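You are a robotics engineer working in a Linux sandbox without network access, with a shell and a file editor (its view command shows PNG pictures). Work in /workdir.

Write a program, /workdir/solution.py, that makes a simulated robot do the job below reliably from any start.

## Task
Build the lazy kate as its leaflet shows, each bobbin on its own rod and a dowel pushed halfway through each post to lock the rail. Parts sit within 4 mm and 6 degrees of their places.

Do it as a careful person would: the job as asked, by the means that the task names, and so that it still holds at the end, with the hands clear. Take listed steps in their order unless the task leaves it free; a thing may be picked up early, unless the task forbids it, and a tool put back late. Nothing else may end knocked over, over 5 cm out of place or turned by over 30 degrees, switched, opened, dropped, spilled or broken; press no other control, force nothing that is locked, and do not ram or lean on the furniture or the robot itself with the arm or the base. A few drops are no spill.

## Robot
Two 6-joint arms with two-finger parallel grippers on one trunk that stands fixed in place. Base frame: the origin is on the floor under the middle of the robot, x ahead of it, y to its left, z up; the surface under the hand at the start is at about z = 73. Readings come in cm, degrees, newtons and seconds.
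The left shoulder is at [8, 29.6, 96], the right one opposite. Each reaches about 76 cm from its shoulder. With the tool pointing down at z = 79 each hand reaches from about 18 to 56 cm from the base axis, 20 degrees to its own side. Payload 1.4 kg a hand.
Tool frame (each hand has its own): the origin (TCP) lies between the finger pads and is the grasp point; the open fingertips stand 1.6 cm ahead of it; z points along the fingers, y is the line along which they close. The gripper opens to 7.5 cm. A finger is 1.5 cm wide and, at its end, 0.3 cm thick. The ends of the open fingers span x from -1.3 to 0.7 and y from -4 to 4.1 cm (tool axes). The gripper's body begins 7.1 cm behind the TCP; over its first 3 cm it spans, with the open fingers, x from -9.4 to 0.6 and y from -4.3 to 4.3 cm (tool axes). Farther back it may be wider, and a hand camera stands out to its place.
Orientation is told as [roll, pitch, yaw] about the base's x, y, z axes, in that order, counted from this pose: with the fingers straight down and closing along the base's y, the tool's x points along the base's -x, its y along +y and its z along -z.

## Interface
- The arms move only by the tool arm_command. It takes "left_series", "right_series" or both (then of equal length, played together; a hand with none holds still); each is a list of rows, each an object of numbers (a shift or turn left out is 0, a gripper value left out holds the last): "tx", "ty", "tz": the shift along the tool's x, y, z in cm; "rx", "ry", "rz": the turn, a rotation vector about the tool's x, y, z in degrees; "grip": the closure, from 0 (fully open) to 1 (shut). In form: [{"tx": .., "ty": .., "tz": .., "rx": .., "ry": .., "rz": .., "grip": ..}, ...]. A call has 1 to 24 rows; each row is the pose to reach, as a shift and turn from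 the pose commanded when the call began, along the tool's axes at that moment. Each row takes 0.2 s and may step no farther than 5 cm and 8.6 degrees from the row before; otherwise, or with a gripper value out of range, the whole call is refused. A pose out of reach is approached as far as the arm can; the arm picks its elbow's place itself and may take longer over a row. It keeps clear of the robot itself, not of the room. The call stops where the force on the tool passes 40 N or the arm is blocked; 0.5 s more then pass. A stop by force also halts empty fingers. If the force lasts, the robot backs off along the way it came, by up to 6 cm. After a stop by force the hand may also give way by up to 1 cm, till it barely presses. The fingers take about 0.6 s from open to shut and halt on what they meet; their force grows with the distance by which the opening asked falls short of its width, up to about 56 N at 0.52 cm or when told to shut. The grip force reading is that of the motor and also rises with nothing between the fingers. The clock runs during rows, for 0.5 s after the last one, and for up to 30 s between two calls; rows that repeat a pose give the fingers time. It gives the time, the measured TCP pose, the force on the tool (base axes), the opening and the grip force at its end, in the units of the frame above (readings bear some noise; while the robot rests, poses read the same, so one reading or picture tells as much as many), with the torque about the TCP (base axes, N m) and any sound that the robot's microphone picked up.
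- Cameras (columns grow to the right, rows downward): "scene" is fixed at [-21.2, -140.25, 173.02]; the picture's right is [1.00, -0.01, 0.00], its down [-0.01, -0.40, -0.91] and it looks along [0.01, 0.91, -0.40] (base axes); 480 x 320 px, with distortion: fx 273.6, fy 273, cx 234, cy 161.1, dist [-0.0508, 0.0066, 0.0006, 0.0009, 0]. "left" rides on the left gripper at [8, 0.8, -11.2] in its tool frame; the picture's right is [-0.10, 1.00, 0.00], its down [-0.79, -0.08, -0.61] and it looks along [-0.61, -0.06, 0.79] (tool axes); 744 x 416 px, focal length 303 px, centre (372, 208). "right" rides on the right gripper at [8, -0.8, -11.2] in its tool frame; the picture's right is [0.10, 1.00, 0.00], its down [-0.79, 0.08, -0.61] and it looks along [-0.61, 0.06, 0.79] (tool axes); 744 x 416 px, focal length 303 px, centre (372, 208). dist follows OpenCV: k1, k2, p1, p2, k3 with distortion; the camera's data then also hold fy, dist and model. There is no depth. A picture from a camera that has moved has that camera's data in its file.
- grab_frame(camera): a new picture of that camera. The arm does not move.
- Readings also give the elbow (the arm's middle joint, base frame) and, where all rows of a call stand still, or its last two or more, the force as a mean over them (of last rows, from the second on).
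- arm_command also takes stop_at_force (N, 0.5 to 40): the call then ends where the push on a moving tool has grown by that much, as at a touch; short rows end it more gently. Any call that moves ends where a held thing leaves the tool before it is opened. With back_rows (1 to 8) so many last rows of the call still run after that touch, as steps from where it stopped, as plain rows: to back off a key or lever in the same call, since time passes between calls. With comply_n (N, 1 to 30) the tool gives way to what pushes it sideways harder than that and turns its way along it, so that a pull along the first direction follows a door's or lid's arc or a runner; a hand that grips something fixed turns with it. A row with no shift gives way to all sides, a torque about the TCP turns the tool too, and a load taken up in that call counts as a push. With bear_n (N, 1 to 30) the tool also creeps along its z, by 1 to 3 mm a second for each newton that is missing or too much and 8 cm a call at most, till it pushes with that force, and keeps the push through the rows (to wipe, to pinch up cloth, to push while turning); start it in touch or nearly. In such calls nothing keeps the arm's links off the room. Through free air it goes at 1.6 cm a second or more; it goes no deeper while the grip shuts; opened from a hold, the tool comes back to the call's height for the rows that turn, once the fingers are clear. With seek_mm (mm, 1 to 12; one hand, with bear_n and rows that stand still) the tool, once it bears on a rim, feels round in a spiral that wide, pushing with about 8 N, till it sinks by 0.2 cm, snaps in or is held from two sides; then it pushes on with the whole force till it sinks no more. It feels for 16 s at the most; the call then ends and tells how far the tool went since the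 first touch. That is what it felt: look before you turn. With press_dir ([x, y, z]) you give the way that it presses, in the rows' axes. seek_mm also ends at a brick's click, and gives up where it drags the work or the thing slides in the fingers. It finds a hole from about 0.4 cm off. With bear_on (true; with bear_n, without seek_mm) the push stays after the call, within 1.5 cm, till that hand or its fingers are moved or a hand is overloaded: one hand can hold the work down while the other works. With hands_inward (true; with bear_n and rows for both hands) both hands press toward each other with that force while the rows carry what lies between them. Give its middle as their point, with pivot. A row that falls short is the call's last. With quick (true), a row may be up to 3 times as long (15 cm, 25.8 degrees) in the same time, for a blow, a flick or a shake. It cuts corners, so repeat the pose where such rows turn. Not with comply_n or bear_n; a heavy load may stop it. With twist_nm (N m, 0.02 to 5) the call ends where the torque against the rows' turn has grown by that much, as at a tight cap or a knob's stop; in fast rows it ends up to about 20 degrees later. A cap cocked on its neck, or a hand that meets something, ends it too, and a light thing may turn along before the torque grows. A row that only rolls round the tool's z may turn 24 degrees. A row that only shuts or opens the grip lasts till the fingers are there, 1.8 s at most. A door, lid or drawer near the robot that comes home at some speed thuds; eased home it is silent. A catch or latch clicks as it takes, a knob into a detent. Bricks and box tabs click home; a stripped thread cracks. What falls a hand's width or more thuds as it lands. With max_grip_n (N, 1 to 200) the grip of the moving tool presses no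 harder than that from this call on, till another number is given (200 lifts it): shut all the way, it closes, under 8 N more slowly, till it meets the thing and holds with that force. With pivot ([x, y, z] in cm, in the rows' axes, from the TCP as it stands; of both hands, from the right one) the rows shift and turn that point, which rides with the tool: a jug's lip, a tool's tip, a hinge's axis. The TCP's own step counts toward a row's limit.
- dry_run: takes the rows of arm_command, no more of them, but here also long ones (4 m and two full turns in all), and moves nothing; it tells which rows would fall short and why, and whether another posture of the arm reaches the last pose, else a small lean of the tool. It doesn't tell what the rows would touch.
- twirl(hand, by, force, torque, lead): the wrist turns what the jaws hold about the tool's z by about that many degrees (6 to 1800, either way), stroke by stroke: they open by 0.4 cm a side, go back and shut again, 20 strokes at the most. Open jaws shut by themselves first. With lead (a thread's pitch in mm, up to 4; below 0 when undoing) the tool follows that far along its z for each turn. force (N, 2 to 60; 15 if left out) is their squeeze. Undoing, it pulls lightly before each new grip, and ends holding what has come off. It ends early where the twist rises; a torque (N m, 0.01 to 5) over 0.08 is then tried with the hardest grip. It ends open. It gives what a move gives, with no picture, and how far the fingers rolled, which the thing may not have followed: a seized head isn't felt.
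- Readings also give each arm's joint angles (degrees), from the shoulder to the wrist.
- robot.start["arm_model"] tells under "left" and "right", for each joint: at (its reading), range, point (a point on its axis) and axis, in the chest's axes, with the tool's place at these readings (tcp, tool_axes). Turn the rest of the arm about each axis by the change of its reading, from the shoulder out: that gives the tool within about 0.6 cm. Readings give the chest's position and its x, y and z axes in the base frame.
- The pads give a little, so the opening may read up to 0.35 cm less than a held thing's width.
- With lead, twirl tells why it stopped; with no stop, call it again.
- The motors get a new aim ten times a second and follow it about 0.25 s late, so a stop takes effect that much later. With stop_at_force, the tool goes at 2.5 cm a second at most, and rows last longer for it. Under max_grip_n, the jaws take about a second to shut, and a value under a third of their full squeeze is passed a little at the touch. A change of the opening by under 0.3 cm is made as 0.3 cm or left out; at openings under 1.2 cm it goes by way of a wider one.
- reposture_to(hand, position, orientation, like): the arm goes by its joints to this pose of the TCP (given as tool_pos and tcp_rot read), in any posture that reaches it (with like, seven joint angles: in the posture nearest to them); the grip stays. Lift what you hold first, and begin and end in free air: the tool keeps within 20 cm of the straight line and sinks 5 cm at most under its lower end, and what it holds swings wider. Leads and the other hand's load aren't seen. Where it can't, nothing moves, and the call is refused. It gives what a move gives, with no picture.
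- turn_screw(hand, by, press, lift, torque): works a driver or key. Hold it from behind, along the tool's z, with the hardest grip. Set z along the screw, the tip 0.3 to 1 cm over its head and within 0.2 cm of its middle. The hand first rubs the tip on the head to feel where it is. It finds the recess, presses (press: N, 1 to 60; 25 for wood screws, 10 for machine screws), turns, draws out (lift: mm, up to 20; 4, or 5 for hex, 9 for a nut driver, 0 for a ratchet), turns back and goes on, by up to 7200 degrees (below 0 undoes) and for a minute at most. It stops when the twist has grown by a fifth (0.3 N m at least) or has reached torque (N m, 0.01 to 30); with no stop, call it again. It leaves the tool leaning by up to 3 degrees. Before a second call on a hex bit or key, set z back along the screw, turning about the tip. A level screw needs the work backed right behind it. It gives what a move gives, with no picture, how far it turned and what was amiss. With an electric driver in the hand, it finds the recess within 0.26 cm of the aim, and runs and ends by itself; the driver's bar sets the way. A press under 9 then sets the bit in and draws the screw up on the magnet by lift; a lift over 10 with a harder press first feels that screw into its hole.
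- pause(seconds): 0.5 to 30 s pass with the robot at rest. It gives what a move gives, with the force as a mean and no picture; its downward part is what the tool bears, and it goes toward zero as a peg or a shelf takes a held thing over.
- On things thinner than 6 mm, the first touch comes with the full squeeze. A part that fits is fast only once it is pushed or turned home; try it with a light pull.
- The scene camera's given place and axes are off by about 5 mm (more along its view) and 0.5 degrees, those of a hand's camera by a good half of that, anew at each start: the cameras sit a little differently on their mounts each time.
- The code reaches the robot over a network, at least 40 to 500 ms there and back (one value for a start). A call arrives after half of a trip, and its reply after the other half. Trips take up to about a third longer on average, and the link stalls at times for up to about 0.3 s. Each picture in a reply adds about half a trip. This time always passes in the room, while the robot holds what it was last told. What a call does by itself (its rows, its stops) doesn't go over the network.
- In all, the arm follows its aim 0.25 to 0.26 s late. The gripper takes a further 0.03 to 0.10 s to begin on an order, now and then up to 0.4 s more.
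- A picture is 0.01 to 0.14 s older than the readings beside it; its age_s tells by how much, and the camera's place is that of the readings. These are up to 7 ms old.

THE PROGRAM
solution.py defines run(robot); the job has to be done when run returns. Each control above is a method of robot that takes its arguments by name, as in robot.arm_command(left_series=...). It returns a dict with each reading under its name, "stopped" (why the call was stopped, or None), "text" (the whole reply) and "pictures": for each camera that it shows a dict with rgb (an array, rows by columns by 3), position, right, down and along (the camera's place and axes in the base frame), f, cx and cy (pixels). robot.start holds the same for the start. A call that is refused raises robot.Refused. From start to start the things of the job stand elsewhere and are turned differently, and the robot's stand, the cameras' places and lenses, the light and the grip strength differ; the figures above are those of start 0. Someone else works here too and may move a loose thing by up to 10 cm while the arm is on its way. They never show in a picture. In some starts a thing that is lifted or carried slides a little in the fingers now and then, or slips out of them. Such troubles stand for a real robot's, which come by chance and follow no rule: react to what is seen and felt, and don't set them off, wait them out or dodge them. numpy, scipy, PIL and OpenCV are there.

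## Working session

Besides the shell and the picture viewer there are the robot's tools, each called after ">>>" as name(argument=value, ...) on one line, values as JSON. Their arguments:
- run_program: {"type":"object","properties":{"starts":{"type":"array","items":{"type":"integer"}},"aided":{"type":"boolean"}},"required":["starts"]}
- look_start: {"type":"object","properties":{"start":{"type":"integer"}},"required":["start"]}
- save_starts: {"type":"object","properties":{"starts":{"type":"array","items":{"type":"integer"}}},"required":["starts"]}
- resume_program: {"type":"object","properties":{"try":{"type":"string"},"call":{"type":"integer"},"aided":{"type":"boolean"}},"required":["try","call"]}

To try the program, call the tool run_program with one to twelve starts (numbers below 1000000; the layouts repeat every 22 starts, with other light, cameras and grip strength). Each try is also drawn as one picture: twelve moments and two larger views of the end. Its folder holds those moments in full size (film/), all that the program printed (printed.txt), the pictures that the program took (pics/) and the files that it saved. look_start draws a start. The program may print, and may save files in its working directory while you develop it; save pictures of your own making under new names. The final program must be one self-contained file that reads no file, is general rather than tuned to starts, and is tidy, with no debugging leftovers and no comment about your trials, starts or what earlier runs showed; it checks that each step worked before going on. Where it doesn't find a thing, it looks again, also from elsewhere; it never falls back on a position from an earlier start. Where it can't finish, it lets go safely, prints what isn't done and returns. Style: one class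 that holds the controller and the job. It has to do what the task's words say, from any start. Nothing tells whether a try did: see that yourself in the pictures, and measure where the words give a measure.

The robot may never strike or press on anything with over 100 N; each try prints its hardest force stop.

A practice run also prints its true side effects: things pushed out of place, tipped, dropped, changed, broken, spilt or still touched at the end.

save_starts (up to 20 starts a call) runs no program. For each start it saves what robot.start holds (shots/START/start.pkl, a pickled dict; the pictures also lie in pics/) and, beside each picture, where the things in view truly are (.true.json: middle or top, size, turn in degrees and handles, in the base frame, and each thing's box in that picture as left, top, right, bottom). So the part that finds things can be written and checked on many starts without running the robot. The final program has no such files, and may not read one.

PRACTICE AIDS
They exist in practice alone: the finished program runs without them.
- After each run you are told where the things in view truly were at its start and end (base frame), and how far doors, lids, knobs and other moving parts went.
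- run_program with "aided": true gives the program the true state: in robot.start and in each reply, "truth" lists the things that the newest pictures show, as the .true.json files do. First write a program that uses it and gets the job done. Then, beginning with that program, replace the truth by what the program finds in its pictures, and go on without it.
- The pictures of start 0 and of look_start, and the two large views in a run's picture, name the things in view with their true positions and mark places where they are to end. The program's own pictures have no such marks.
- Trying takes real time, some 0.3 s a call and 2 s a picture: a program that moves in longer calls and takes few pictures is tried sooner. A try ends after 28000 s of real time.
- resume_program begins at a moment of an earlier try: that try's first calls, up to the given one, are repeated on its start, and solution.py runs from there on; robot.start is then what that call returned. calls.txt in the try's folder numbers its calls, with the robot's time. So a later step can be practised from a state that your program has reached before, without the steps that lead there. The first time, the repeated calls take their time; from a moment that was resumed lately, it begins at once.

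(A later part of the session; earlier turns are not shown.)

```bash
cd /workdir; W=190 ./lg 022_start0 | grep -vE "miss" | head -150
```

```text
[6] STEP post ck_6.pkl t=8.0 cpu=2
[16] PLAN post left 9.6 grip [ 0.   0.  10.5] toolz [ 0.64  0.   -0.77] drop 0.0 stop None
[25] PLAN post left 4.6 grip [ 0.19  0.02 10.55] toolz [ 0.65 -0.01 -0.76] drop 0.0 stop None
[30] OFF height=3.32 aside=0.21 angle=0.98 est [  1.11 -12.61  12.02] true [  1.1 -12.6  12.1] tilt 1 | host est [-0.  -0.   1.2] true [0.  0.  1.2] tilt 0 doubt 0.015
[33] OFF height=2.40 aside=0.03 angle=0.43 est [  1.23 -12.82  11.09] true [  1.2 -12.8  11.2] tilt 1 | host est [-0.  -0.   1.2] true [0.  0.  1.2] tilt 0 doubt 0.016
[33] ERR [-0.01 -0.02  0.  ]
[36] OFF height=0.72 aside=0.01 angle=0.58 est [  1.19 -12.8    9.42] true [  1.2 -12.8   9.5] tilt 0 | host est [-0.   0.   1.2] true [0.  0.  1.2] tilt 0 doubt 0.017
[39] OFF height=0.02 aside=0.05 angle=0.59 est [  1.16 -12.78   8.71] true [  1.1 -12.8   8.8] tilt 1 | host est [-0.   0.   1.2] true [0.  0.  1.2] tilt 0 doubt 0.016
[43] CONFIRM post True height=0.03 aside=0.02 angle=0.25 est [  1.2  -12.78   8.72] true [  1.2 -12.8   8.8] tilt 0 axial 0.02
[43] STEP post ck_43.pkl t=63.5 cpu=8
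[43] PLAN post left 9.9 grip [ 0.   0.  10.5] toolz [ 0.5   0.   -0.87] drop 0.0 stop None
[53] PLAN post left 5.0 grip [ 0.08  0.   10.65] toolz [ 0.5   0.   -0.87] drop 0.0 stop None
[58] OFF height=3.63 aside=0.15 angle=1.58 est [ 1.28 12.68 12.32] true [ 1.3 12.7 12.5] tilt 0 | host est [0.   0.   1.19] true [0.  0.  1.2] tilt 0 doubt 0.008
[61] OFF height=2.43 aside=0.07 angle=0.68 est [ 1.26 12.76 11.13] true [ 1.3 12.8 11.3] tilt 1 | host est [ 0.   -0.    1.19] true [0.  0.  1.2] tilt 0 doubt 0.008
[61] ERR [-0.05 -0.07  0.  ]
[64] OFF height=0.87 aside=0.11 angle=0.67 est [ 1.31 12.79  9.56] true [ 1.3 12.8  9.7] tilt 1 | host est [ 0.01 -0.01  1.19] true [0.  0.  1.2] tilt 0 doubt 0.009
[67] OFF height=-0.04 aside=0.03 angle=0.57 est [ 1.2  12.82  8.66] true [ 1.2 12.8  8.8] tilt 0 | host est [ 0.01 -0.01  1.19] true [0.  0.  1.2] tilt 0 doubt 0.010
[71] CONFIRM post True height=-0.08 aside=0.01 angle=0.92 est [ 1.22 12.79  8.61] true [ 1.2 12.8  8.8] tilt 0 axial 0.01
[71] STEP rod ck_71.pkl t=104.7 cpu=11
[71] PLAN rod left 10.3 grip [0. 0. 7.] toolz [ 0.77  0.   -0.64] drop 0.0 stop None
[80] PLAN rod left 5.0 grip [-0.06 -0.    7.17] toolz [ 0.76 -0.   -0.65] drop 0.0 stop None
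[86] OFF height=3.68 aside=0.36 angle=0.25 est [ 0.93 -6.78 11.68] true [ 0.9 -6.8 11.7] tilt 1 | host est [ 0.01 -0.01  1.19] true [0.  0.  1.2] tilt 0 doubt 0.011
[89] OFF height=2.48 aside=0.01 angle=0.45 est [ 1.21 -7.01 10.47] true [ 1.2 -7.  10.5] tilt 1 | host est [ 0.01 -0.02  1.19] true [0.  0.  1.2] tilt 0 doubt 0.010
[89] ERR [ 0.01 -0.01  0.  ]
[90] t=140.9 left n=14 {'stop_at_force': 12} tool=[ 1.45 -7.17  9.32] F=[-2.7, 2.6, 2.4] gap=0.66 STOP stopped in row 14 (left hand): the force on the tool changed by as much as was asked; t
[92] OFF height=1.71 aside=0.17 angle=0.60 est [ 1.35 -7.13  9.7 ] true [ 1.3 -7.1  9.8] tilt 0 | host est [ 0.01 -0.02  1.19] true [0.  0.  1.2] tilt 0 doubt 0.011
[93] t=149.1 left n=6 {'bear_n': 12, 'seek_mm': 4} tool=[ 1.53 -7.39  7.63] F=[-1.6, 1.8, 4.5] gap=0.66 STOP stopped in row 6 (left hand): it sank and bears again, or is held from two sides;
[95] SLID [-0.13  0.02 -0.07 -0.26  6.34  0.39] 12 24
[95] OFF height=-0.12 aside=0.29 angle=2.28 est [ 1.44 -7.21  7.87] true [ 1.4 -7.3  8. ] tilt 3 | host est [ 0.01 -0.02  1.19] true [ 0.  -0.1  1.2] tilt 0 doubt 0.008
[98] OFF height=-0.19 aside=0.07 angle=0.25 est [ 1.25 -7.1   7.8 ] true [ 1.3 -7.1  8. ] tilt 1 | host est [ 0.02 -0.03  1.19] true [ 0.  -0.1  1.2] tilt 0 doubt 0.008
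[102] CONFIRM rod True height=-0.21 aside=0.03 angle=0.11 est [ 1.24 -7.02  7.77] true [ 1.2 -7.1  8. ] tilt 0 axial 0.04
[102] STEP rod ck_102.pkl t=155.7 cpu=14
[102] PLAN rod left 10.4 grip [0. 0. 7.] toolz [ 0.62  0.17 -0.77] drop 0.0 stop None
[111] PLAN rod left 5.0 grip [0.08 0.01 7.17] toolz [ 0.61  0.17 -0.77] drop 0.0 stop None
[116] OFF height=3.71 aside=0.09 angle=0.10 est [ 1.16  0.02 11.7 ] true [ 1.1  0.  11.7] tilt 1 | host est [ 0.02 -0.04  1.19] true [ 0.  -0.1  1.2] tilt 0 doubt 0.008
[119] OFF height=2.44 aside=0.06 angle=0.21 est [ 1.17 -0.08 10.43] true [ 1.2 -0.1 10.5] tilt 1 | host est [ 0.02 -0.04  1.19] true [ 0.  -0.1  1.2] tilt 0 doubt 0.008
[119] ERR [-0.04  0.05  0.  ]
[120] t=186.6 left n=14 {'stop_at_force': 12} tool=[ 1.74 -0.32  9.3 ] F=[-0.4, -0.8, 0.1] gap=0.68 STOP stopped in row 14 (left hand): the force on the tool changed by as much as was asked;
[122] OFF height=1.68 aside=0.26 angle=1.31 est [ 1.44 -0.19  9.67] true [ 1.6 -0.2  9.7] tilt 3 | host est [ 0.02 -0.04  1.19] true [ 0.  -0.1  1.2] tilt 0 doubt 0.009
[125] OFF height=-0.03 aside=0.22 angle=0.43 est [ 1.4  -0.16  7.96] true [ 1.6 -0.2  8. ] tilt 3 | host est [ 0.03 -0.03  1.19] true [ 0.1 -0.1  1.2] tilt 0 doubt 0.009
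[128] OFF height=-0.03 aside=0.22 angle=0.95 est [ 1.43 -0.13  7.96] true [ 1.6 -0.2  8. ] tilt 3 | host est [ 0.03 -0.04  1.19] true [ 0.1 -0.1  1.2] tilt 0 doubt 0.008
[132] CONFIRM rod True height=-0.19 aside=0.26 angle=3.08 est [ 1.27 -0.3   7.79] true [ 1.4 -0.3  8. ] tilt 2 axial 0.04
[132] STEP rod ck_132.pkl t=211.9 cpu=17
[132] PLAN rod left 9.8 grip [0. 0. 7.] toolz [ 0.74  0.2  -0.64] drop 0.0 stop None
[141] PLAN rod left 4.5 grip [ 0.04 -0.01  7.13] toolz [ 0.74  0.2  -0.65] drop 0.0 stop None
[146] OFF height=3.63 aside=0.06 angle=0.47 est [ 1.2   6.99 11.63] true [ 1.2  6.9 11.6] tilt 0 | host est [ 0.03 -0.06  1.19] true [ 0.1 -0.1  1.2] tilt 0 doubt 0.014
[149] OFF height=2.46 aside=0.05 angle=0.35 est [ 1.18  6.93 10.46] true [ 1.2  6.9 10.5] tilt 0 | host est [ 0.03 -0.06  1.19] true [ 0.1 -0.1  1.2] tilt 0 doubt 0.010
[149] ERR [-0.01  0.05  0.  ]
[150] t=245.7 left n=14 {'stop_at_force': 12} tool=[1.3  6.97 9.34] F=[-2.8, 2.5, 0.2] gap=0.68 STOP stopped in row 13 (left hand): the force on the tool changed by as much as was asked; the
[152] OFF height=1.72 aside=0.06 angle=0.33 est [1.25 6.88 9.72] true [1.2 6.8 9.7] tilt 1 | host est [ 0.02 -0.06  1.2 ] true [ 0.1 -0.1  1.2] tilt 0 doubt 0.011
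[155] SLID [-0.18  0.06 -0.   -1.66  6.53 -0.89] 7 16
[155] OFF height=0.14 aside=0.09 angle=0.37 est [1.3  6.89 8.15] true [1.3 6.9 8. ] tilt 0 | host est [ 0.02 -0.06  1.2 ] true [ 0.1 -0.1  1.2] tilt 0 doubt 0.010
[158] OFF height=0.13 aside=0.06 angle=0.51 est [1.2  6.87 8.13] true [1.2 6.8 8. ] tilt 1 | host est [ 0.01 -0.07  1.2 ] true [ 0.1 -0.1  1.2] tilt 0 doubt 0.011
[164] CONFIRM rod True height=-0.12 aside=0.12 angle=1.12 est [1.15 6.83 7.88] true [1.2 6.7 8. ] tilt 2 axial 0.05
[164] STEP washer ck_164.pkl t=275.3 cpu=21
[164] PLAN washer left 6.4 grip [-0.42  0.    1.16] toolz [ 0.42  0.   -0.91] drop 6 stop None
[173] PLAN washer left 2.4 grip [-0.5  -0.01  1.28] toolz [ 0.41  0.   -0.91] drop 5 stop None
[179] OFF height=14.73 aside=0.28 angle=1.29 est [ 0.97 -6.92 17.39] true [ 1.  -6.8 17.4] tilt 1 | host est [ 1.21 -7.06  8.01] true [ 1.3 -7.1  8. ] tilt 0 doubt 0.031
[182] OFF height=13.65 aside=0.11 angle=0.60 est [ 1.27 -7.17 16.3 ] true [ 1.3 -7.  16.4] tilt 2 | host est [ 1.21 -7.05  8.  ] true [ 1.3 -7.1  8. ] tilt 0 doubt 0.032
[182] ERR [-0.05 -0.09  0.  ]
[185] OFF height=12.33 aside=0.06 angle=0.27 est [ 1.17 -7.17 14.98] true [ 1.2 -7.  15. ] tilt 1 | host est [ 1.21 -7.06  8.  ] true [ 1.3 -7.1  8. ] tilt 0 doubt 0.030
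[188] OFF height=4.97 aside=0.06 angle=0.12 est [ 1.17 -7.07  7.62] true [ 1.2 -6.9  7.7] tilt 1 | host est [ 1.18 -7.02  8.  ] true [ 1.2 -7.   8. ] tilt 1 doubt 0.074
[192] CONFIRM washer True height=-0.14 aside=0.07 angle=1.53 est [ 1.21 -7.1   2.51] true [ 1.3 -7.   2.6] tilt 0 axial 0.09
[192] STEP washer ck_192.pkl t=320.6 cpu=25
[192] PLAN washer left 7.1 grip [-0.41 -0.11  1.16] toolz [ 0.41  0.11 -0.91] drop 5 stop None
[201] PLAN washer left 2.6 grip [-0.42 -0.12  1.13] toolz [ 0.4   0.11 -0.91] drop 5 stop None
[206] OFF height=15.01 aside=0.53 angle=0.53 est [ 1.21 -0.96 17.66] true [ 1.2 -0.9 17.7] tilt 1 | host est [ 1.34 -0.23  8.  ] true [ 1.4 -0.3  8. ] tilt 2 doubt 0.029
[209] OFF height=13.54 aside=0.12 angle=0.14 est [ 1.33 -0.58 16.19] true [ 1.4 -0.5 16.2] tilt 1 | host est [ 1.31 -0.25  8.  ] true [ 1.4 -0.3  8. ] tilt 2 doubt 0.033
[209] ERR [-0.08  0.08  0.  ]
[212] OFF height=12.20 aside=0.07 angle=0.15 est [ 1.42 -0.48 14.86] true [ 1.5 -0.4 14.9] tilt 2 | host est [ 1.25 -0.29  8.01] true [ 1.4 -0.3  8. ] tilt 2 doubt 0.036
[215] OFF height=5.07 aside=0.04 angle=0.18 est [ 1.33 -0.25  7.72] true [ 1.4 -0.2  7.7] tilt 2 | host est [ 1.3  -0.27  8.  ] true [ 1.4 -0.3  8. ] tilt 2 doubt 0.064
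[219] CONFIRM washer True height=-0.02 aside=0.13 angle=1.86 est [ 1.35 -0.15  2.61] true [ 1.4 -0.1  2.6] tilt 0 axial 0.02
[219] STEP washer ck_219.pkl t=363.7 cpu=29
[219] PLAN washer left 6.4 grip [-0.22 -0.13  1.22] toolz [ 0.22  0.13 -0.97] drop 5 stop None
[228] PLAN washer left 2.0 grip [-0.28 -0.17  1.23] toolz [ 0.21  0.12 -0.97] drop 5 stop None
[233] OFF height=14.85 aside=0.23 angle=0.28 est [ 0.93  6.88 17.49] true [ 0.9  7.  17.5] tilt 1 | host est [1.21 6.9  7.99] true [1.2 6.7 8. ] tilt 2 doubt 0.050
[236] OFF height=14.83 aside=0.31 angle=0.44 est [ 0.93  6.86 17.46] true [ 0.9  7.  17.5] tilt 1 | host est [1.16 6.8  7.98] true [1.2 6.7 8. ] tilt 2 doubt 0.049
[239] OFF height=14.84 aside=0.31 angle=0.65 est [ 0.92  6.87 17.47] true [ 0.9  7.  17.5] tilt 1 | host est [1.15 6.81 7.99] true [1.2 6.7 8. ] tilt 2 doubt 0.046
[243] OFF height=13.95 aside=0.22 angle=0.56 est [ 1.25  6.42 16.59] true [ 1.2  6.6 16.6] tilt 1 | host est [1.15 6.78 7.99] true [1.2 6.7 8. ] tilt 2 doubt 0.043
[243] ERR [-0.07 -0.21  0.  ]
[246] OFF height=13.38 aside=0.09 angle=0.35 est [ 0.98  6.49 16.02] true [ 0.9  6.6 16.1] tilt 1 | host est [1.16 6.79 8.  ] true [1.2 6.7 8. ] tilt 2 doubt 0.044
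[246] ERR [-0.01  0.07  0.  ]
[249] OFF height=12.32 aside=0.16 angle=0.28 est [ 1.14  6.49 14.95] true [ 1.1  6.6 15. ] tilt 1 | host est [1.12 6.7  7.98] true [1.1 6.7 8. ] tilt 2 doubt 0.051
[252] OFF height=5.25 aside=0.51 angle=0.91 est [1.24 6.68 7.9 ] true [1.2 6.8 7.9] tilt 1 | host est [1.03 7.16 8.  ] true [1.1 6.7 8. ] tilt 2 doubt 0.418
[260] CONFIRM washer True height=-0.05 aside=0.14 angle=2.02 est [1.31 6.85 2.58] true [1.3 6.9 2.6] tilt 0 axial 0.02
[260] STEP yellow bobbin ck_260.pkl t=431.1 cpu=35
[260] PLAN yellow bobbin right 9.5 grip [0.   0.   9.75] toolz [ 0.7  -0.02 -0.72] drop 0.1 stop None
[266] PLAN yellow bobbin right 9.7 grip [0.   0.   9.75] toolz [ 0.62  0.35 -0.71] drop 0.1 stop None
[276] PLAN yellow bobbin right 4.7 grip [0.21 0.13 9.72] toolz [ 0.62  0.32 -0.72] drop 0.5 stop None
[282] OFF height=13.79 aside=0.51 angle=1.05 est [ 1.46 -0.63 21.69] true [ 1.5 -0.6 21.8] tilt 1 | host est [ 1.31 -0.06  8.  ] true [ 1.4 -0.3  8. ] tilt 2 doubt 0.179
[285] OFF height=13.88 aside=0.19 angle=1.10 est [ 1.47 -0.71 21.75] true [ 1.5 -0.6 21.8] tilt 1 | host est [ 1.36 -0.25  7.98] true [ 1.4 -0.3  8. ] tilt 2 doubt 0.075
[288] OFF height=13.87 aside=0.11 angle=1.19 est [ 1.47 -0.71 21.75] true [ 1.5 -0.6 21.8] tilt 1 | host est [ 1.36 -0.28  7.98] true [ 1.4 -0.3  8. ] tilt 2 doubt 0.070
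[292] OFF height=13.29 aside=0.10 angle=0.28 est [ 1.56 -0.62 21.17] true [ 1.6 -0.6 21.2] tilt 0 | host est [ 1.35 -0.27  7.99] true [ 1.4 -0.3  8. ] tilt 2 doubt 0.063
[292] ERR [-0.04 -0.09  0.  ]
[295] OFF height=11.56 aside=0.55 angle=0.45 est [ 1.47 -0.6  19.45] true [ 1.5 -0.4 19.5] tilt 0 | host est [ 1.4  -0.03  8.  ] true [ 1.4 -0.2  8. ] tilt 2 doubt 0.591
[298] OFF height=0.62 aside=0.03 angle=0.39 est [1.3  0.02 8.56] true [1.4 0.1 8.6] tilt 1 | host est [1.37 0.11 8.03] true [1.4 0.  8. ] tilt 1 doubt 0.069
[302] CONFIRM yellow bobbin True height=-0.05 aside=0.05 angle=0.14 est [ 1.19 -0.05  7.86] true [1.2 0.  7.9] tilt 0 axial 0.01
[302] STEP blue bobbin ck_302.pkl t=495.5 cpu=42
[302] PLAN blue bobbin right 9.1 grip [0.   0.   9.75] toolz [ 0.63  0.32 -0.71] drop 1.0 stop None
[311] PLAN blue bobbin right 4.2 grip [0.19 0.09 9.72] toolz [ 0.62  0.32 -0.72] drop 0.5 stop None
[316] OFF height=14.10 aside=0.49 angle=0.76 est [ 0.94 -7.1  22.01] true [ 1.  -7.  22.1] tilt 1 | host est [ 1.27 -7.15  8.  ] true [ 1.3 -7.1  8. ] tilt 0 doubt 0.187
[319] OFF height=14.08 aside=0.27 angle=0.74 est [ 0.93 -7.12 22.  ] true [ 1.  -7.  22.1] tilt 1 | host est [ 1.18 -7.05  8.02] true [ 1.3 -7.1  8. ] tilt 0 doubt 0.055
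[322] OFF height=14.10 aside=0.28 angle=0.71 est [ 0.92 -7.11 22.03] true [ 1.  -7.  22.1] tilt 1 | host est [ 1.18 -7.06  8.03] true [ 1.3 -7.1  8. ] tilt 0 doubt 0.052
[326] OFF height=13.26 aside=0.09 angle=0.25 est [ 1.21 -6.96 21.16] true [ 1.3 -6.9 21.3] tilt 1 | host est [ 1.17 -7.05  8.  ] true [ 1.3 -7.1  8. ] tilt 0 doubt 0.047
[326] ERR [ 0.09 -0.04  0.  ]
[329] OFF height=11.68 aside=0.02 angle=0.30 est [ 1.2  -7.03 19.58] true [ 1.2 -6.9 19.7] tilt 0 | host est [ 1.17 -7.05  8.  ] true [ 1.3 -7.   8. ] tilt 0 doubt 0.047
[332] OFF height=0.64 aside=0.09 angle=0.30 est [ 1.25 -6.88  8.52] true [ 1.3 -6.9  8.6] tilt 0 | host est [ 1.25 -6.93  7.98] true [ 1.3 -6.9  8. ] tilt 1 doubt 0.075
[336] CONFIRM blue bobbin True height=-0.06 aside=0.08 angle=0.04 est [ 1.22 -7.13  7.83] true [ 1.2 -7.1  7.9] tilt 0 axial 0.01
[336] STEP red bobbin ck_336.pkl t=548.5 cpu=47
[336] PLAN red bobbin right 9.1 grip [0.   0.   9.75] toolz [ 0.82  0.15 -0.55] drop 2.0 stop None
[345] PLAN red bobbin right 4.1 grip [-0.06 -0.01  9.43] toolz [ 0.78  0.16 -0.6 ] drop 2.0 stop None
[351] OFF height=13.86 aside=0.58 angle=1.07 est [ 1.08  6.58 21.75] true [ 1.1  6.6 21.8] tilt 1 | host est [1.11 7.07 7.99] true [1.3 7.  8. ] tilt 0 doubt 0.198
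[354] OFF height=13.85 aside=0.54 angle=0.91 est [ 1.08  6.57 21.74] true [ 1.1  6.6 21.9] tilt 1 | host est [1.11 7.05 7.99] true [1.3 7.  8. ] tilt 0 doubt 0.181
[357] OFF height=13.85 aside=0.41 angle=0.88 est [ 1.08  6.57 21.75] true [ 1.1  6.6 21.9] tilt 1 | host est [1.14 6.99 8.  ] true [1.3 7.  8. ] tilt 0 doubt 0.167
[360] OFF height=13.22 aside=0.20 angle=0.36 est [ 1.19  6.99 21.12] true [ 1.3  7.  21.2] tilt 0 | host est [1.18 6.9  8.  ] true [1.3 7.  8. ] tilt 0 doubt 0.557
[360] ERR [ 0.19 -0.02  0.  ]
[363] OFF height=13.16 aside=0.20 angle=0.20 est [ 1.08  6.8  21.06] true [ 1.2  6.8 21.2] tilt 0 | host est [1.22 6.84 8.  ] true [1.3 7.  8. ] tilt 0 doubt 0.552
[363] ERR [ 0.15  0.16 -0.  ]
[366] OFF height=12.98 aside=0.09 angle=0.36 est [ 1.15  6.63 20.88] true [ 1.2  6.7 21. ] tilt 0 | host est [1.22 6.84 8.  ] true [1.3 7.  8. ] tilt 0 doubt 0.552
[366] ERR [-0.01  0.07  0.  ]
[369] OFF height=11.75 aside=0.28 angle=0.26 est [ 1.28  6.74 19.65] true [ 1.3  6.8 19.8] tilt 0 | host est [1.14 6.97 8.  ] true [1.3 6.9 8. ] tilt 0 doubt 0.589
[372] OFF height=2.28 aside=0.22 angle=0.16 est [ 1.33  6.87 10.17] true [ 1.4  7.  10.3] tilt 0 | host est [1.18 7.06 7.99] true [1.4 7.  8. ] tilt 1 doubt 0.128
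[376] CONFIRM red bobbin True height=-0.02 aside=0.04 angle=0.60 est [1.17 6.95 7.87] true [1.2 7.  7.9] tilt 0 axial 0.01
[376] STEP rail ck_376.pkl t=607.7 cpu=53
[376] PLAN rail left 8.0 grip [0.   0.5  1.47] toolz [ 0.   -0.5  -0.87] drop 0.0 stop None
[385] PLAN rail left 3.8 grip [-0.04  0.45  1.45] toolz [-0.   -0.5  -0.87] drop 0.0 stop None
[390] OFF height=4.71 aside=0.48 angle=1.22 est [ 0.93 -0.   18.9 ] true [ 1.   0.  18.9] tilt 1 | host est [  1.38 -12.9    8.7 ] true [  1.3 -12.9   8.8] tilt 0 doubt 0.122
[393] OFF height=4.74 aside=0.33 angle=0.76 est [ 0.91  0.01 18.9 ] true [ 1.   0.  18.9] tilt 1 | host est [  1.24 -12.86   8.67] true [  1.3 -12.9   8.8] tilt 0 doubt 0.034
[396] OFF height=4.16 aside=0.03 angle=0.25 est [ 1.22 -0.09 18.33] true [ 1.3 -0.1 18.3] tilt 0 | host est [  1.24 -12.86   8.68] true [  1.3 -12.9   8.8] tilt 0 doubt 0.033
[396] ERR [-0.02  0.02  0.  ]
[399] OFF height=2.51 aside=0.07 angle=1.60 est [ 1.28 -0.13 16.69] true [ 1.4 -0.1 16.7] tilt 0 | host est [  1.25 -12.86   8.67] true [  1.3 -12.9   8.8] tilt 0 doubt 0.325
[402] OFF height=0.02 aside=0.07 angle=0.66 est [ 1.18 -0.01 14.21] true [ 1.3  0.  14.2] tilt 1 | host est [  1.22 -12.86   8.67] true [  1.3 -12.9   8.8] tilt 0 doubt 0.351
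[406] CONFIRM rail True height=0.02 aside=0.05 angle=0.04 est [ 1.2  -0.01 14.2 ] true [ 1.3  0.  14.2] tilt 0 axial 0.01
[406] STEP dowel ck_406.pkl t=654.4 cpu=58
[406] PLAN dowel right 7.9 grip [0.82 0.   3.98] toolz [ 0.42  0.   -0.91] drop 2.1 stop None
[415] PLAN dowel right 3.6 grip [0.9  0.02 3.89] toolz [ 0.41  0.   -0.91] drop 2.1 stop None
[419] OFF height=5.73 aside=0.24 angle=0.85 est [ -4.5  -12.66  15.44] true [ -4.5 -12.7  15.5] tilt 17 | host est [  1.24 -12.82   8.7 ] true [  1.3 -12.9   8.8] tilt 0 doubt 0.031
[422] OFF height=4.45 aside=0.05 angle=0.23 est [ -3.22 -12.77  15.29] true [ -3.2 -12.8  15.3] tilt 17 | host est [  1.22 -12.73   8.7 ] true [  1.3 -12.9   8.8] tilt 0 doubt 0.035
[422] ERR [-0.    0.02 -0.04]
[426] OFF height=2.97 aside=0.10 angle=0.52 est [ -1.8  -12.79  15.2 ] true [ -1.8 -12.8  15.3] tilt 16 | host est [  1.19 -12.8    8.69] true [  1.2 -12.9   8.8] tilt 0 doubt 0.032
[429] OFF height=2.38 aside=0.16 angle=0.16 est [ -1.01 -12.85  15.29] true [ -1.  -12.9  15.3] tilt 17 | host est [  1.31 -12.71   8.71] true [  1.4 -12.9   8.8] tilt 1 doubt 0.035
[433] CONFIRM dowel True height=2.60 aside=0.14 angle=1.68 est [ -1.38 -12.9   15.17] true [ -1.1 -12.9  15.1] tilt 23 axial 0.09
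[433] PUSH right 5.0 toolz [ 0.17  0.25 -0.95] height 2.6
[442] CONFIRM dowel True height=1.87 aside=0.23 angle=4.60 est [ -0.6  -12.97  15.09] true [ -0.6 -13.   15.1] tilt 23 axial 0.01
[442] PUSH right 5.0 toolz [ 0.17  0.25 -0.95] height 1.87
[449] CONFIRM dowel True height=1.17 aside=0.20 angle=5.54 est [  0.09 -12.98  15.15] true [  0.1 -13.   15.2] tilt 23 axial 0.01
[449] PUSH right 5.0 toolz [ 0.17  0.25 -0.95] height 1.17
[455] CONFIRM dowel True height=0.91 aside=0.18 angle=6.43 est [  0.37 -12.99  15.18] true [  0.4 -13.   15.2] tilt 23 axial 0.01
[455] PUSH right 5.0 toolz [ 0.17  0.25 -0.95] height 0.91
[461] CONFIRM dowel True height=0.25 aside=0.15 angle=4.38 est [  1.03 -12.94  15.19] true [  1.  -12.9  15.2] tilt 23 axial 0.02
```

View /workdir/runs/022_start0/film.png

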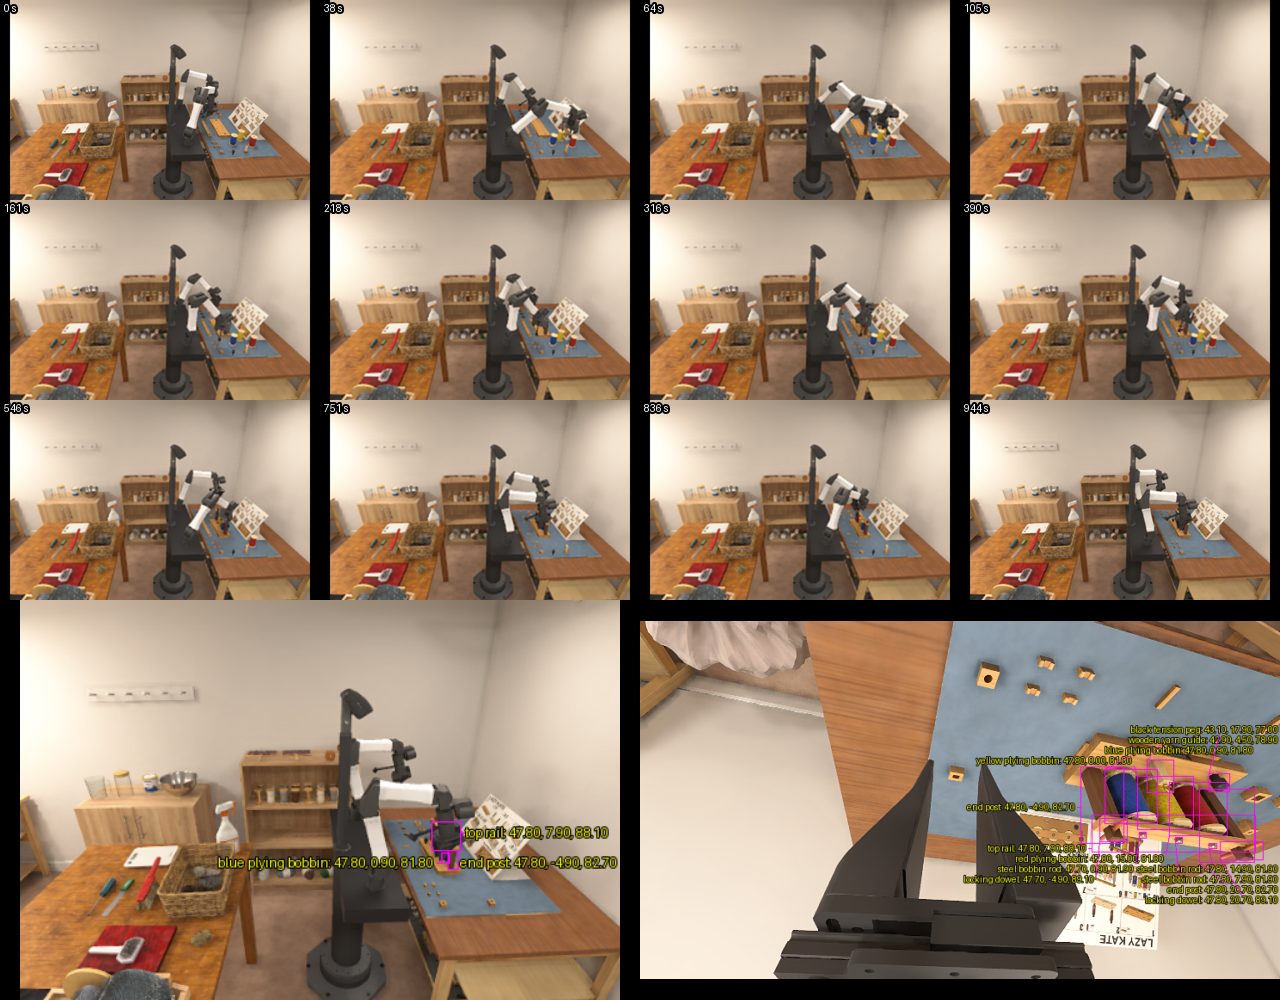

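```bash
cd /workdir && W=190 ./lg 022_start0 | grep -vE "miss" | sed -n 151,200p; grep -E "^\[(43[3-9]|44[0-9])\]" runs/022_start0/notes.txt | cut -c1-170; cat show.py crop.py mont.py
```

```text
[466] CONFIRM dowel True height=0.11 aside=0.12 angle=5.06 est [  1.19 -12.94  15.19] true [  1.2 -12.9  15.2] tilt 23 axial 0.01
[466] STEP dowel ck_466.pkl t=746.1 cpu=63
[466] PLAN dowel left 7.6 grip [0.79 0.21 3.98] toolz [ 0.42 -0.23 -0.88] drop 2.1 stop None
[476] PLAN dowel left 3.5 grip [0.82 0.19 3.82] toolz [ 0.41 -0.23 -0.88] drop 2.1 stop None
[481] OFF height=5.83 aside=0.23 angle=0.64 est [-4.59 12.76 15.08] true [-4.6 12.8 15.1] tilt 12 | host est [ 1.25 12.72  8.7 ] true [ 1.3 12.7  8.8] tilt 0 doubt 0.022
[484] OFF height=4.25 aside=0.13 angle=0.51 est [-3.02 12.6  15.37] true [-3.  12.6 15.4] tilt 12 | host est [ 1.25 12.72  8.7 ] true [ 1.3 12.7  8.8] tilt 0 doubt 0.022
[484] ERR [-0.   -0.07 -0.1 ]
[487] OFF height=4.50 aside=0.05 angle=0.06 est [-3.26 12.75 15.33] true [-3.3 12.8 15.3] tilt 12 | host est [ 1.25 12.72  8.7 ] true [ 1.3 12.7  8.8] tilt 0 doubt 0.022
[487] ERR [ 0.   -0.02  0.04]
[491] OFF height=3.01 aside=0.06 angle=0.38 est [-1.8  12.63 15.3 ] true [-1.8 12.7 15.3] tilt 12 | host est [ 1.22 12.71  8.71] true [ 1.2 12.7  8.8] tilt 0 doubt 0.023
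[494] OFF height=2.03 aside=0.02 angle=0.89 est [-0.78 12.69 15.3 ] true [-0.8 12.7 15.3] tilt 12 | host est [ 1.24 12.71  8.69] true [ 1.3 12.7  8.8] tilt 0 doubt 0.024
[498] CONFIRM dowel True height=2.04 aside=0.23 angle=2.99 est [-0.81 12.67 15.08] true [-0.8 12.7 15.1] tilt 13 axial 0.02
[498] PUSH left 5.0 toolz [ 0.17  0.   -0.98] height 2.04
[509] CONFIRM dowel True height=0.82 aside=0.10 angle=5.47 est [ 0.44 12.78 15.21] true [-0.1 12.8 15.2] tilt 5 axial 0.06
[509] PUSH left 5.0 toolz [ 0.17  0.   -0.98] height 0.82
[516] CONFIRM dowel True height=0.34 aside=0.08 angle=3.73 est [ 0.92 12.75 15.23] true [ 0.9 12.7 15.2] tilt 0 axial 0.02
[521] CONFIRM dowel True height=-0.01 aside=0.07 angle=3.69 est [ 1.26 12.73 15.23] true [ 1.3 12.7 15.2] tilt 0 axial 0.02
[521] STEP peg ck_521.pkl t=843.6 cpu=68
[521] PLAN peg right 8.0 grip [-0.23  0.    3.89] toolz [ 0.77 -0.01 -0.64] drop 0.0 stop None
[530] PLAN peg right 3.2 grip [-0.18 -0.    3.91] toolz [ 0.77 -0.03 -0.63] drop 0.0 stop None
[537] OFF height=3.50 aside=0.13 angle=0.26 est [-3.58  9.95  6.64] true [-3.5  9.9  6.6] tilt 1 | host est [ 0.03 -0.06  1.19] true [ 0.1 -0.1  1.2] tilt 0 doubt 0.013
[540] OFF height=2.35 aside=0.14 angle=0.30 est [-3.58 10.01  5.49] true [-3.6 10.   5.4] tilt 1 | host est [ 0.05 -0.06  1.19] true [ 0.1 -0.1  1.2] tilt 0 doubt 0.013
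[540] ERR [ 0.06  0.12 -0.  ]
[543] OFF height=1.97 aside=0.11 angle=0.17 est [-3.54 10.01  5.11] true [-3.5 10.   5.1] tilt 1 | host est [ 0.05 -0.06  1.19] true [ 0.1 -0.1  1.2] tilt 0 doubt 0.013
[543] ERR [ 0.06  0.09 -0.  ]
[546] OFF height=0.53 aside=0.03 angle=0.24 est [-3.47  9.96  3.67] true [-3.4 10.   3.6] tilt 1 | host est [ 0.05 -0.06  1.19] true [ 0.1 -0.1  1.2] tilt 0 doubt 0.014
[549] OFF height=0.06 aside=0.04 angle=0.28 est [-3.41  9.99  3.2 ] true [-3.4 10.   3.2] tilt 0 | host est [ 0.05 -0.05  1.19] true [ 0.1 -0.1  1.2] tilt 0 doubt 0.019
[553] CONFIRM peg True height=0.05 aside=0.04 angle=0.37 est [-3.45  9.92  3.19] true [-3.4  9.9  3.1] tilt 0 axial 0.01
[553] STEP guide ck_553.pkl t=890.1 cpu=71
[553] PLAN guide right 9.3 grip [0.  0.  5.5] toolz [ 0.77  0.   -0.64] drop 0.0 stop None
[563] PLAN guide right 4.0 grip [ 0.34 -0.03  5.66] toolz [ 0.77  0.   -0.64] drop 0.0 stop None
[568] OFF height=3.47 aside=0.04 angle=1.40 est [-3.65 -3.51  8.59] true [-3.9 -3.6  8.6] tilt 2 | host est [ 0.04 -0.04  1.19] doubt 0.012
[571] OFF height=2.19 aside=0.17 angle=1.47 est [-3.61 -3.7   7.32] true [-3.6 -3.8  7.2] tilt 1 | host est [ 0.03 -0.04  1.2 ] doubt 0.013
[571] ERR [-0.16 -0.02  0.  ]
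[574] OFF height=2.04 aside=0.08 angle=0.43 est [-3.74 -3.59  7.16] true [-3.8 -3.6  7.1] tilt 0 | host est [ 0.03 -0.03  1.2 ] doubt 0.012
[574] ERR [-0.05  0.07  0.  ]
[577] OFF height=0.47 aside=0.03 angle=0.24 est [-3.69 -3.5   5.6 ] true [-3.7 -3.6  5.6] tilt 0 | host est [ 0.02 -0.03  1.21] doubt 0.016
[580] OFF height=0.04 aside=0.13 angle=0.45 est [-3.54 -3.53  5.17] true [-3.6 -3.6  5. ] tilt 0 | host est [ 0.03 -0.03  1.2 ] doubt 0.018
[584] CONFIRM guide True height=-0.10 aside=0.04 angle=0.37 est [-3.64 -3.5   5.02] true [-3.6 -3.5  5. ] tilt 0 axial 0.02
[433] anchor right 0.98 126 [ 0.05 -0.01  0.06 -0.06  0.02 -0.07]
[433] sight dowel True 0.69 80 [-0.37 -0.05 -0.12 -0.   -1.35  1.23] scan
[433] sight post True 0.61 122 [ 0.03 -0.06  0.01  0.05 -0.11  0.16] scan
[433] CONFIRM dowel True height=2.60 aside=0.14 angle=1.68 est [ -1.38 -12.9   15.17] true [ -1.1 -12.9  15.1] tilt 23 axial 0.09
[433] PUSH right 5.0 toolz [ 0.17  0.25 -0.95] height 2.6
[434] t=696.9 left n=16  tool=[-18.76  25.72  28.36] F=[2.7, -0.2, 2.3] gap=3.76 
[435] t=697.9 right n=1 {'max_grip_n': 200} tool=[ -3.6  -14.12  20.41] F=[2.9, 0.8, -0.5] gap=0.0 
[436] t=703.2 right n=23  tool=[ -7.65 -13.45  15.75] F=[-0.7, -1.2, 1.6] gap=0.0 
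[437] t=706.1 left n=11  tool=[ 1.19  3.51 27.25] F=[-0.1, 0.7, -0.3] gap=3.76 
[438] anchor right 0.99 109 [-0.08 -0.06 -0.01  0.01  0.02 -0.11]
[439] t=711.8 right n=21 {'stop_at_force': 12} tool=[ -3.75 -13.21  15.57] F=[-6.9, -1.5, 2.9] gap=0.0 
[440] t=713.4 right n=5  tool=[ -4.75 -13.26  15.37] F=[3.4, 1.8, -0.1] gap=0.0 
[441] anchor left 0.99 109 [ 0.   -0.07  0.05 -0.   -0.   -0.15]
[442] anchor right 0.98 129 [-0.05 -0.04 -0.03  0.1   0.11 -0.16]
[442] sight dowel True 0.9 104 [-1.82 -0.07 -0.08  0.04 -2.88  0.9 ] scan
[442] sight post True 0.83 229 [ 0.05 -0.06 -0.    0.1   0.19  0.86] 
[442] CONFIRM dowel True height=1.87 aside=0.23 angle=4.60 est [ -0.6  -12.97  15.09] true [ -0.6 -13.   15.1] tilt 23 axial 0.01
[442] PUSH right 5.0 toolz [ 0.17  0.25 -0.95] height 1.87
[443] t=715.9 right n=4  tool=[ -6.86 -13.28  15.47] F=[3.1, 2.1, 0.9] gap=0.0 
[444] t=717.2 left n=3  tool=[ 1.    2.88 27.28] F=[0.1, -0.1, 2.1] gap=3.76 
[445] anchor right 0.98 117 [-0.06 -0.03 -0.01  0.05 -0.   -0.1 ]
[446] t=722.0 right n=17 {'stop_at_force': 12} tool=[ -3.22 -13.23  16.01] F=[-3.2, 0.9, 2.4] gap=0.0 
[447] t=723.7 right n=5  tool=[ -4.39 -13.21  15.73] F=[2.9, 2.7, 0.2] gap=0.0 
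[448] anchor left 0.99 111 [ 0.02  0.06  0.03  0.06 -0.02  0.13]
[449] anchor right 0.98 131 [-0.03 -0.05 -0.02  0.06  0.1  -0.15]
[449] sight dowel True 0.88 107 [-1.19 -0.02  0.06 -0.11 -0.08  1.6 ] scan
[449] sight post True 0.86 229 [ 0.05 -0.06  0.01  0.19  0.13  0.81] 
[449] CONFIRM dowel True height=1.17 aside=0.20 angle=5.54 est [  0.09 -12.98  15.15] true [  0.1 -13.   15.2] tilt 23 axial 0.01
[449] PUSH right 5.0 toolz [ 0.17  0.25 -0.95] height 1.17
# show.py RUN partindex(,more) halfsize scale zoffset n n n ...
exec(open('/workdir/offlib.py').read())
d,S,P=run_views(sys.argv[1]); k=load_ck(d); ims=[]
idx=list(map(int,sys.argv[2].split(','))); h=float(sys.argv[3]); sc=float(sys.argv[4]); dz=float(sys.argv[5])
for n in map(int,sys.argv[6:]):
    v,s=get_view(S,P,n); nxt=next((t for t in S if t['n']>n+ (1 if any(u['n']==n+1 for u in S) else 0)),s)
    set_state(k,s.get('after',s))
    ps=[k.parts[i] for i in idx]
    for p in ps: p.found=True
    c=project(v,carry(ps[0].frame,dz*Z))[0]; c=np.clip(c,h,(744-h,416-h))
    ims.append(draw(v,ps,k.scene,(c[0]-h,c[1]-h,c[0]+h,c[1]+h),sc))
sheet(ims,'v/m.png',4 if h*sc<205 else 3 if h*sc<270 else 2)
import sys,cv2,numpy as np,os
# crop.py out cols scale gamma file:x0,y0,x1,y1 ...
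out,cols,sc,g=sys.argv[1],int(sys.argv[2]),float(sys.argv[3]),float(sys.argv[4]); ims=[]
for a in sys.argv[5:]:
    f,b=a.split(':'); x0,y0,x1,y1=map(int,b.split(','))
    im=cv2.resize(cv2.imread(f)[y0:y1,x0:x1],None,fx=sc,fy=sc,interpolation=cv2.INTER_CUBIC); im=(255*(im/255)**g).astype(np.uint8)
    cv2.putText(im,os.path.basename(f)[:-4],(4,14),0,.5,(0,255,255),1); ims.append(im)
h=max(i.shape[0] for i in ims); w=max(i.shape[1] for i in ims); ims=[np.pad(i,((0,h-i.shape[0]),(0,w-i.shape[1]),(0,0))) for i in ims]
while len(ims)%cols: ims.append(ims[0]*0)
cv2.imwrite(out,np.vstack([np.hstack(ims[k:k+cols]) for k in range(0,len(ims),cols)]))
import sys,cv2,numpy as np
def mont(paths,out,cols=2,scale=1.0):
    ims=[cv2.imread(p) for p in paths]
    ims=[cv2.resize(i,None,fx=scale,fy=scale,interpolation=cv2.INTER_CUBIC if scale>1 else cv2.INTER_AREA) for i in ims]
    h=max(i.shape[0] for i in ims); w=max(i.shape[1] for i in ims)
    rows=(len(ims)+cols-1)//cols
    M=np.zeros((rows*h,cols*w,3),np.uint8)
    for k,i in enumerate(ims):
        r,c=divmod(k,cols); M[r*h:r*h+i.shape[0],c*w:c*w+i.shape[1]]=i
        cv2.putText(M,paths[k].split('/')[-1][:-4] if 'shots' not in paths[k] else paths[k].split('/')[1],(c*w+4,r*h+14),0,0.45,(0,255,0),1)
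    cv2.imwrite(out,M)
if __name__=='__main__':
    mont(sys.argv[4:],sys.argv[1],int(sys.argv[2]),float(sys.argv[3]))
```

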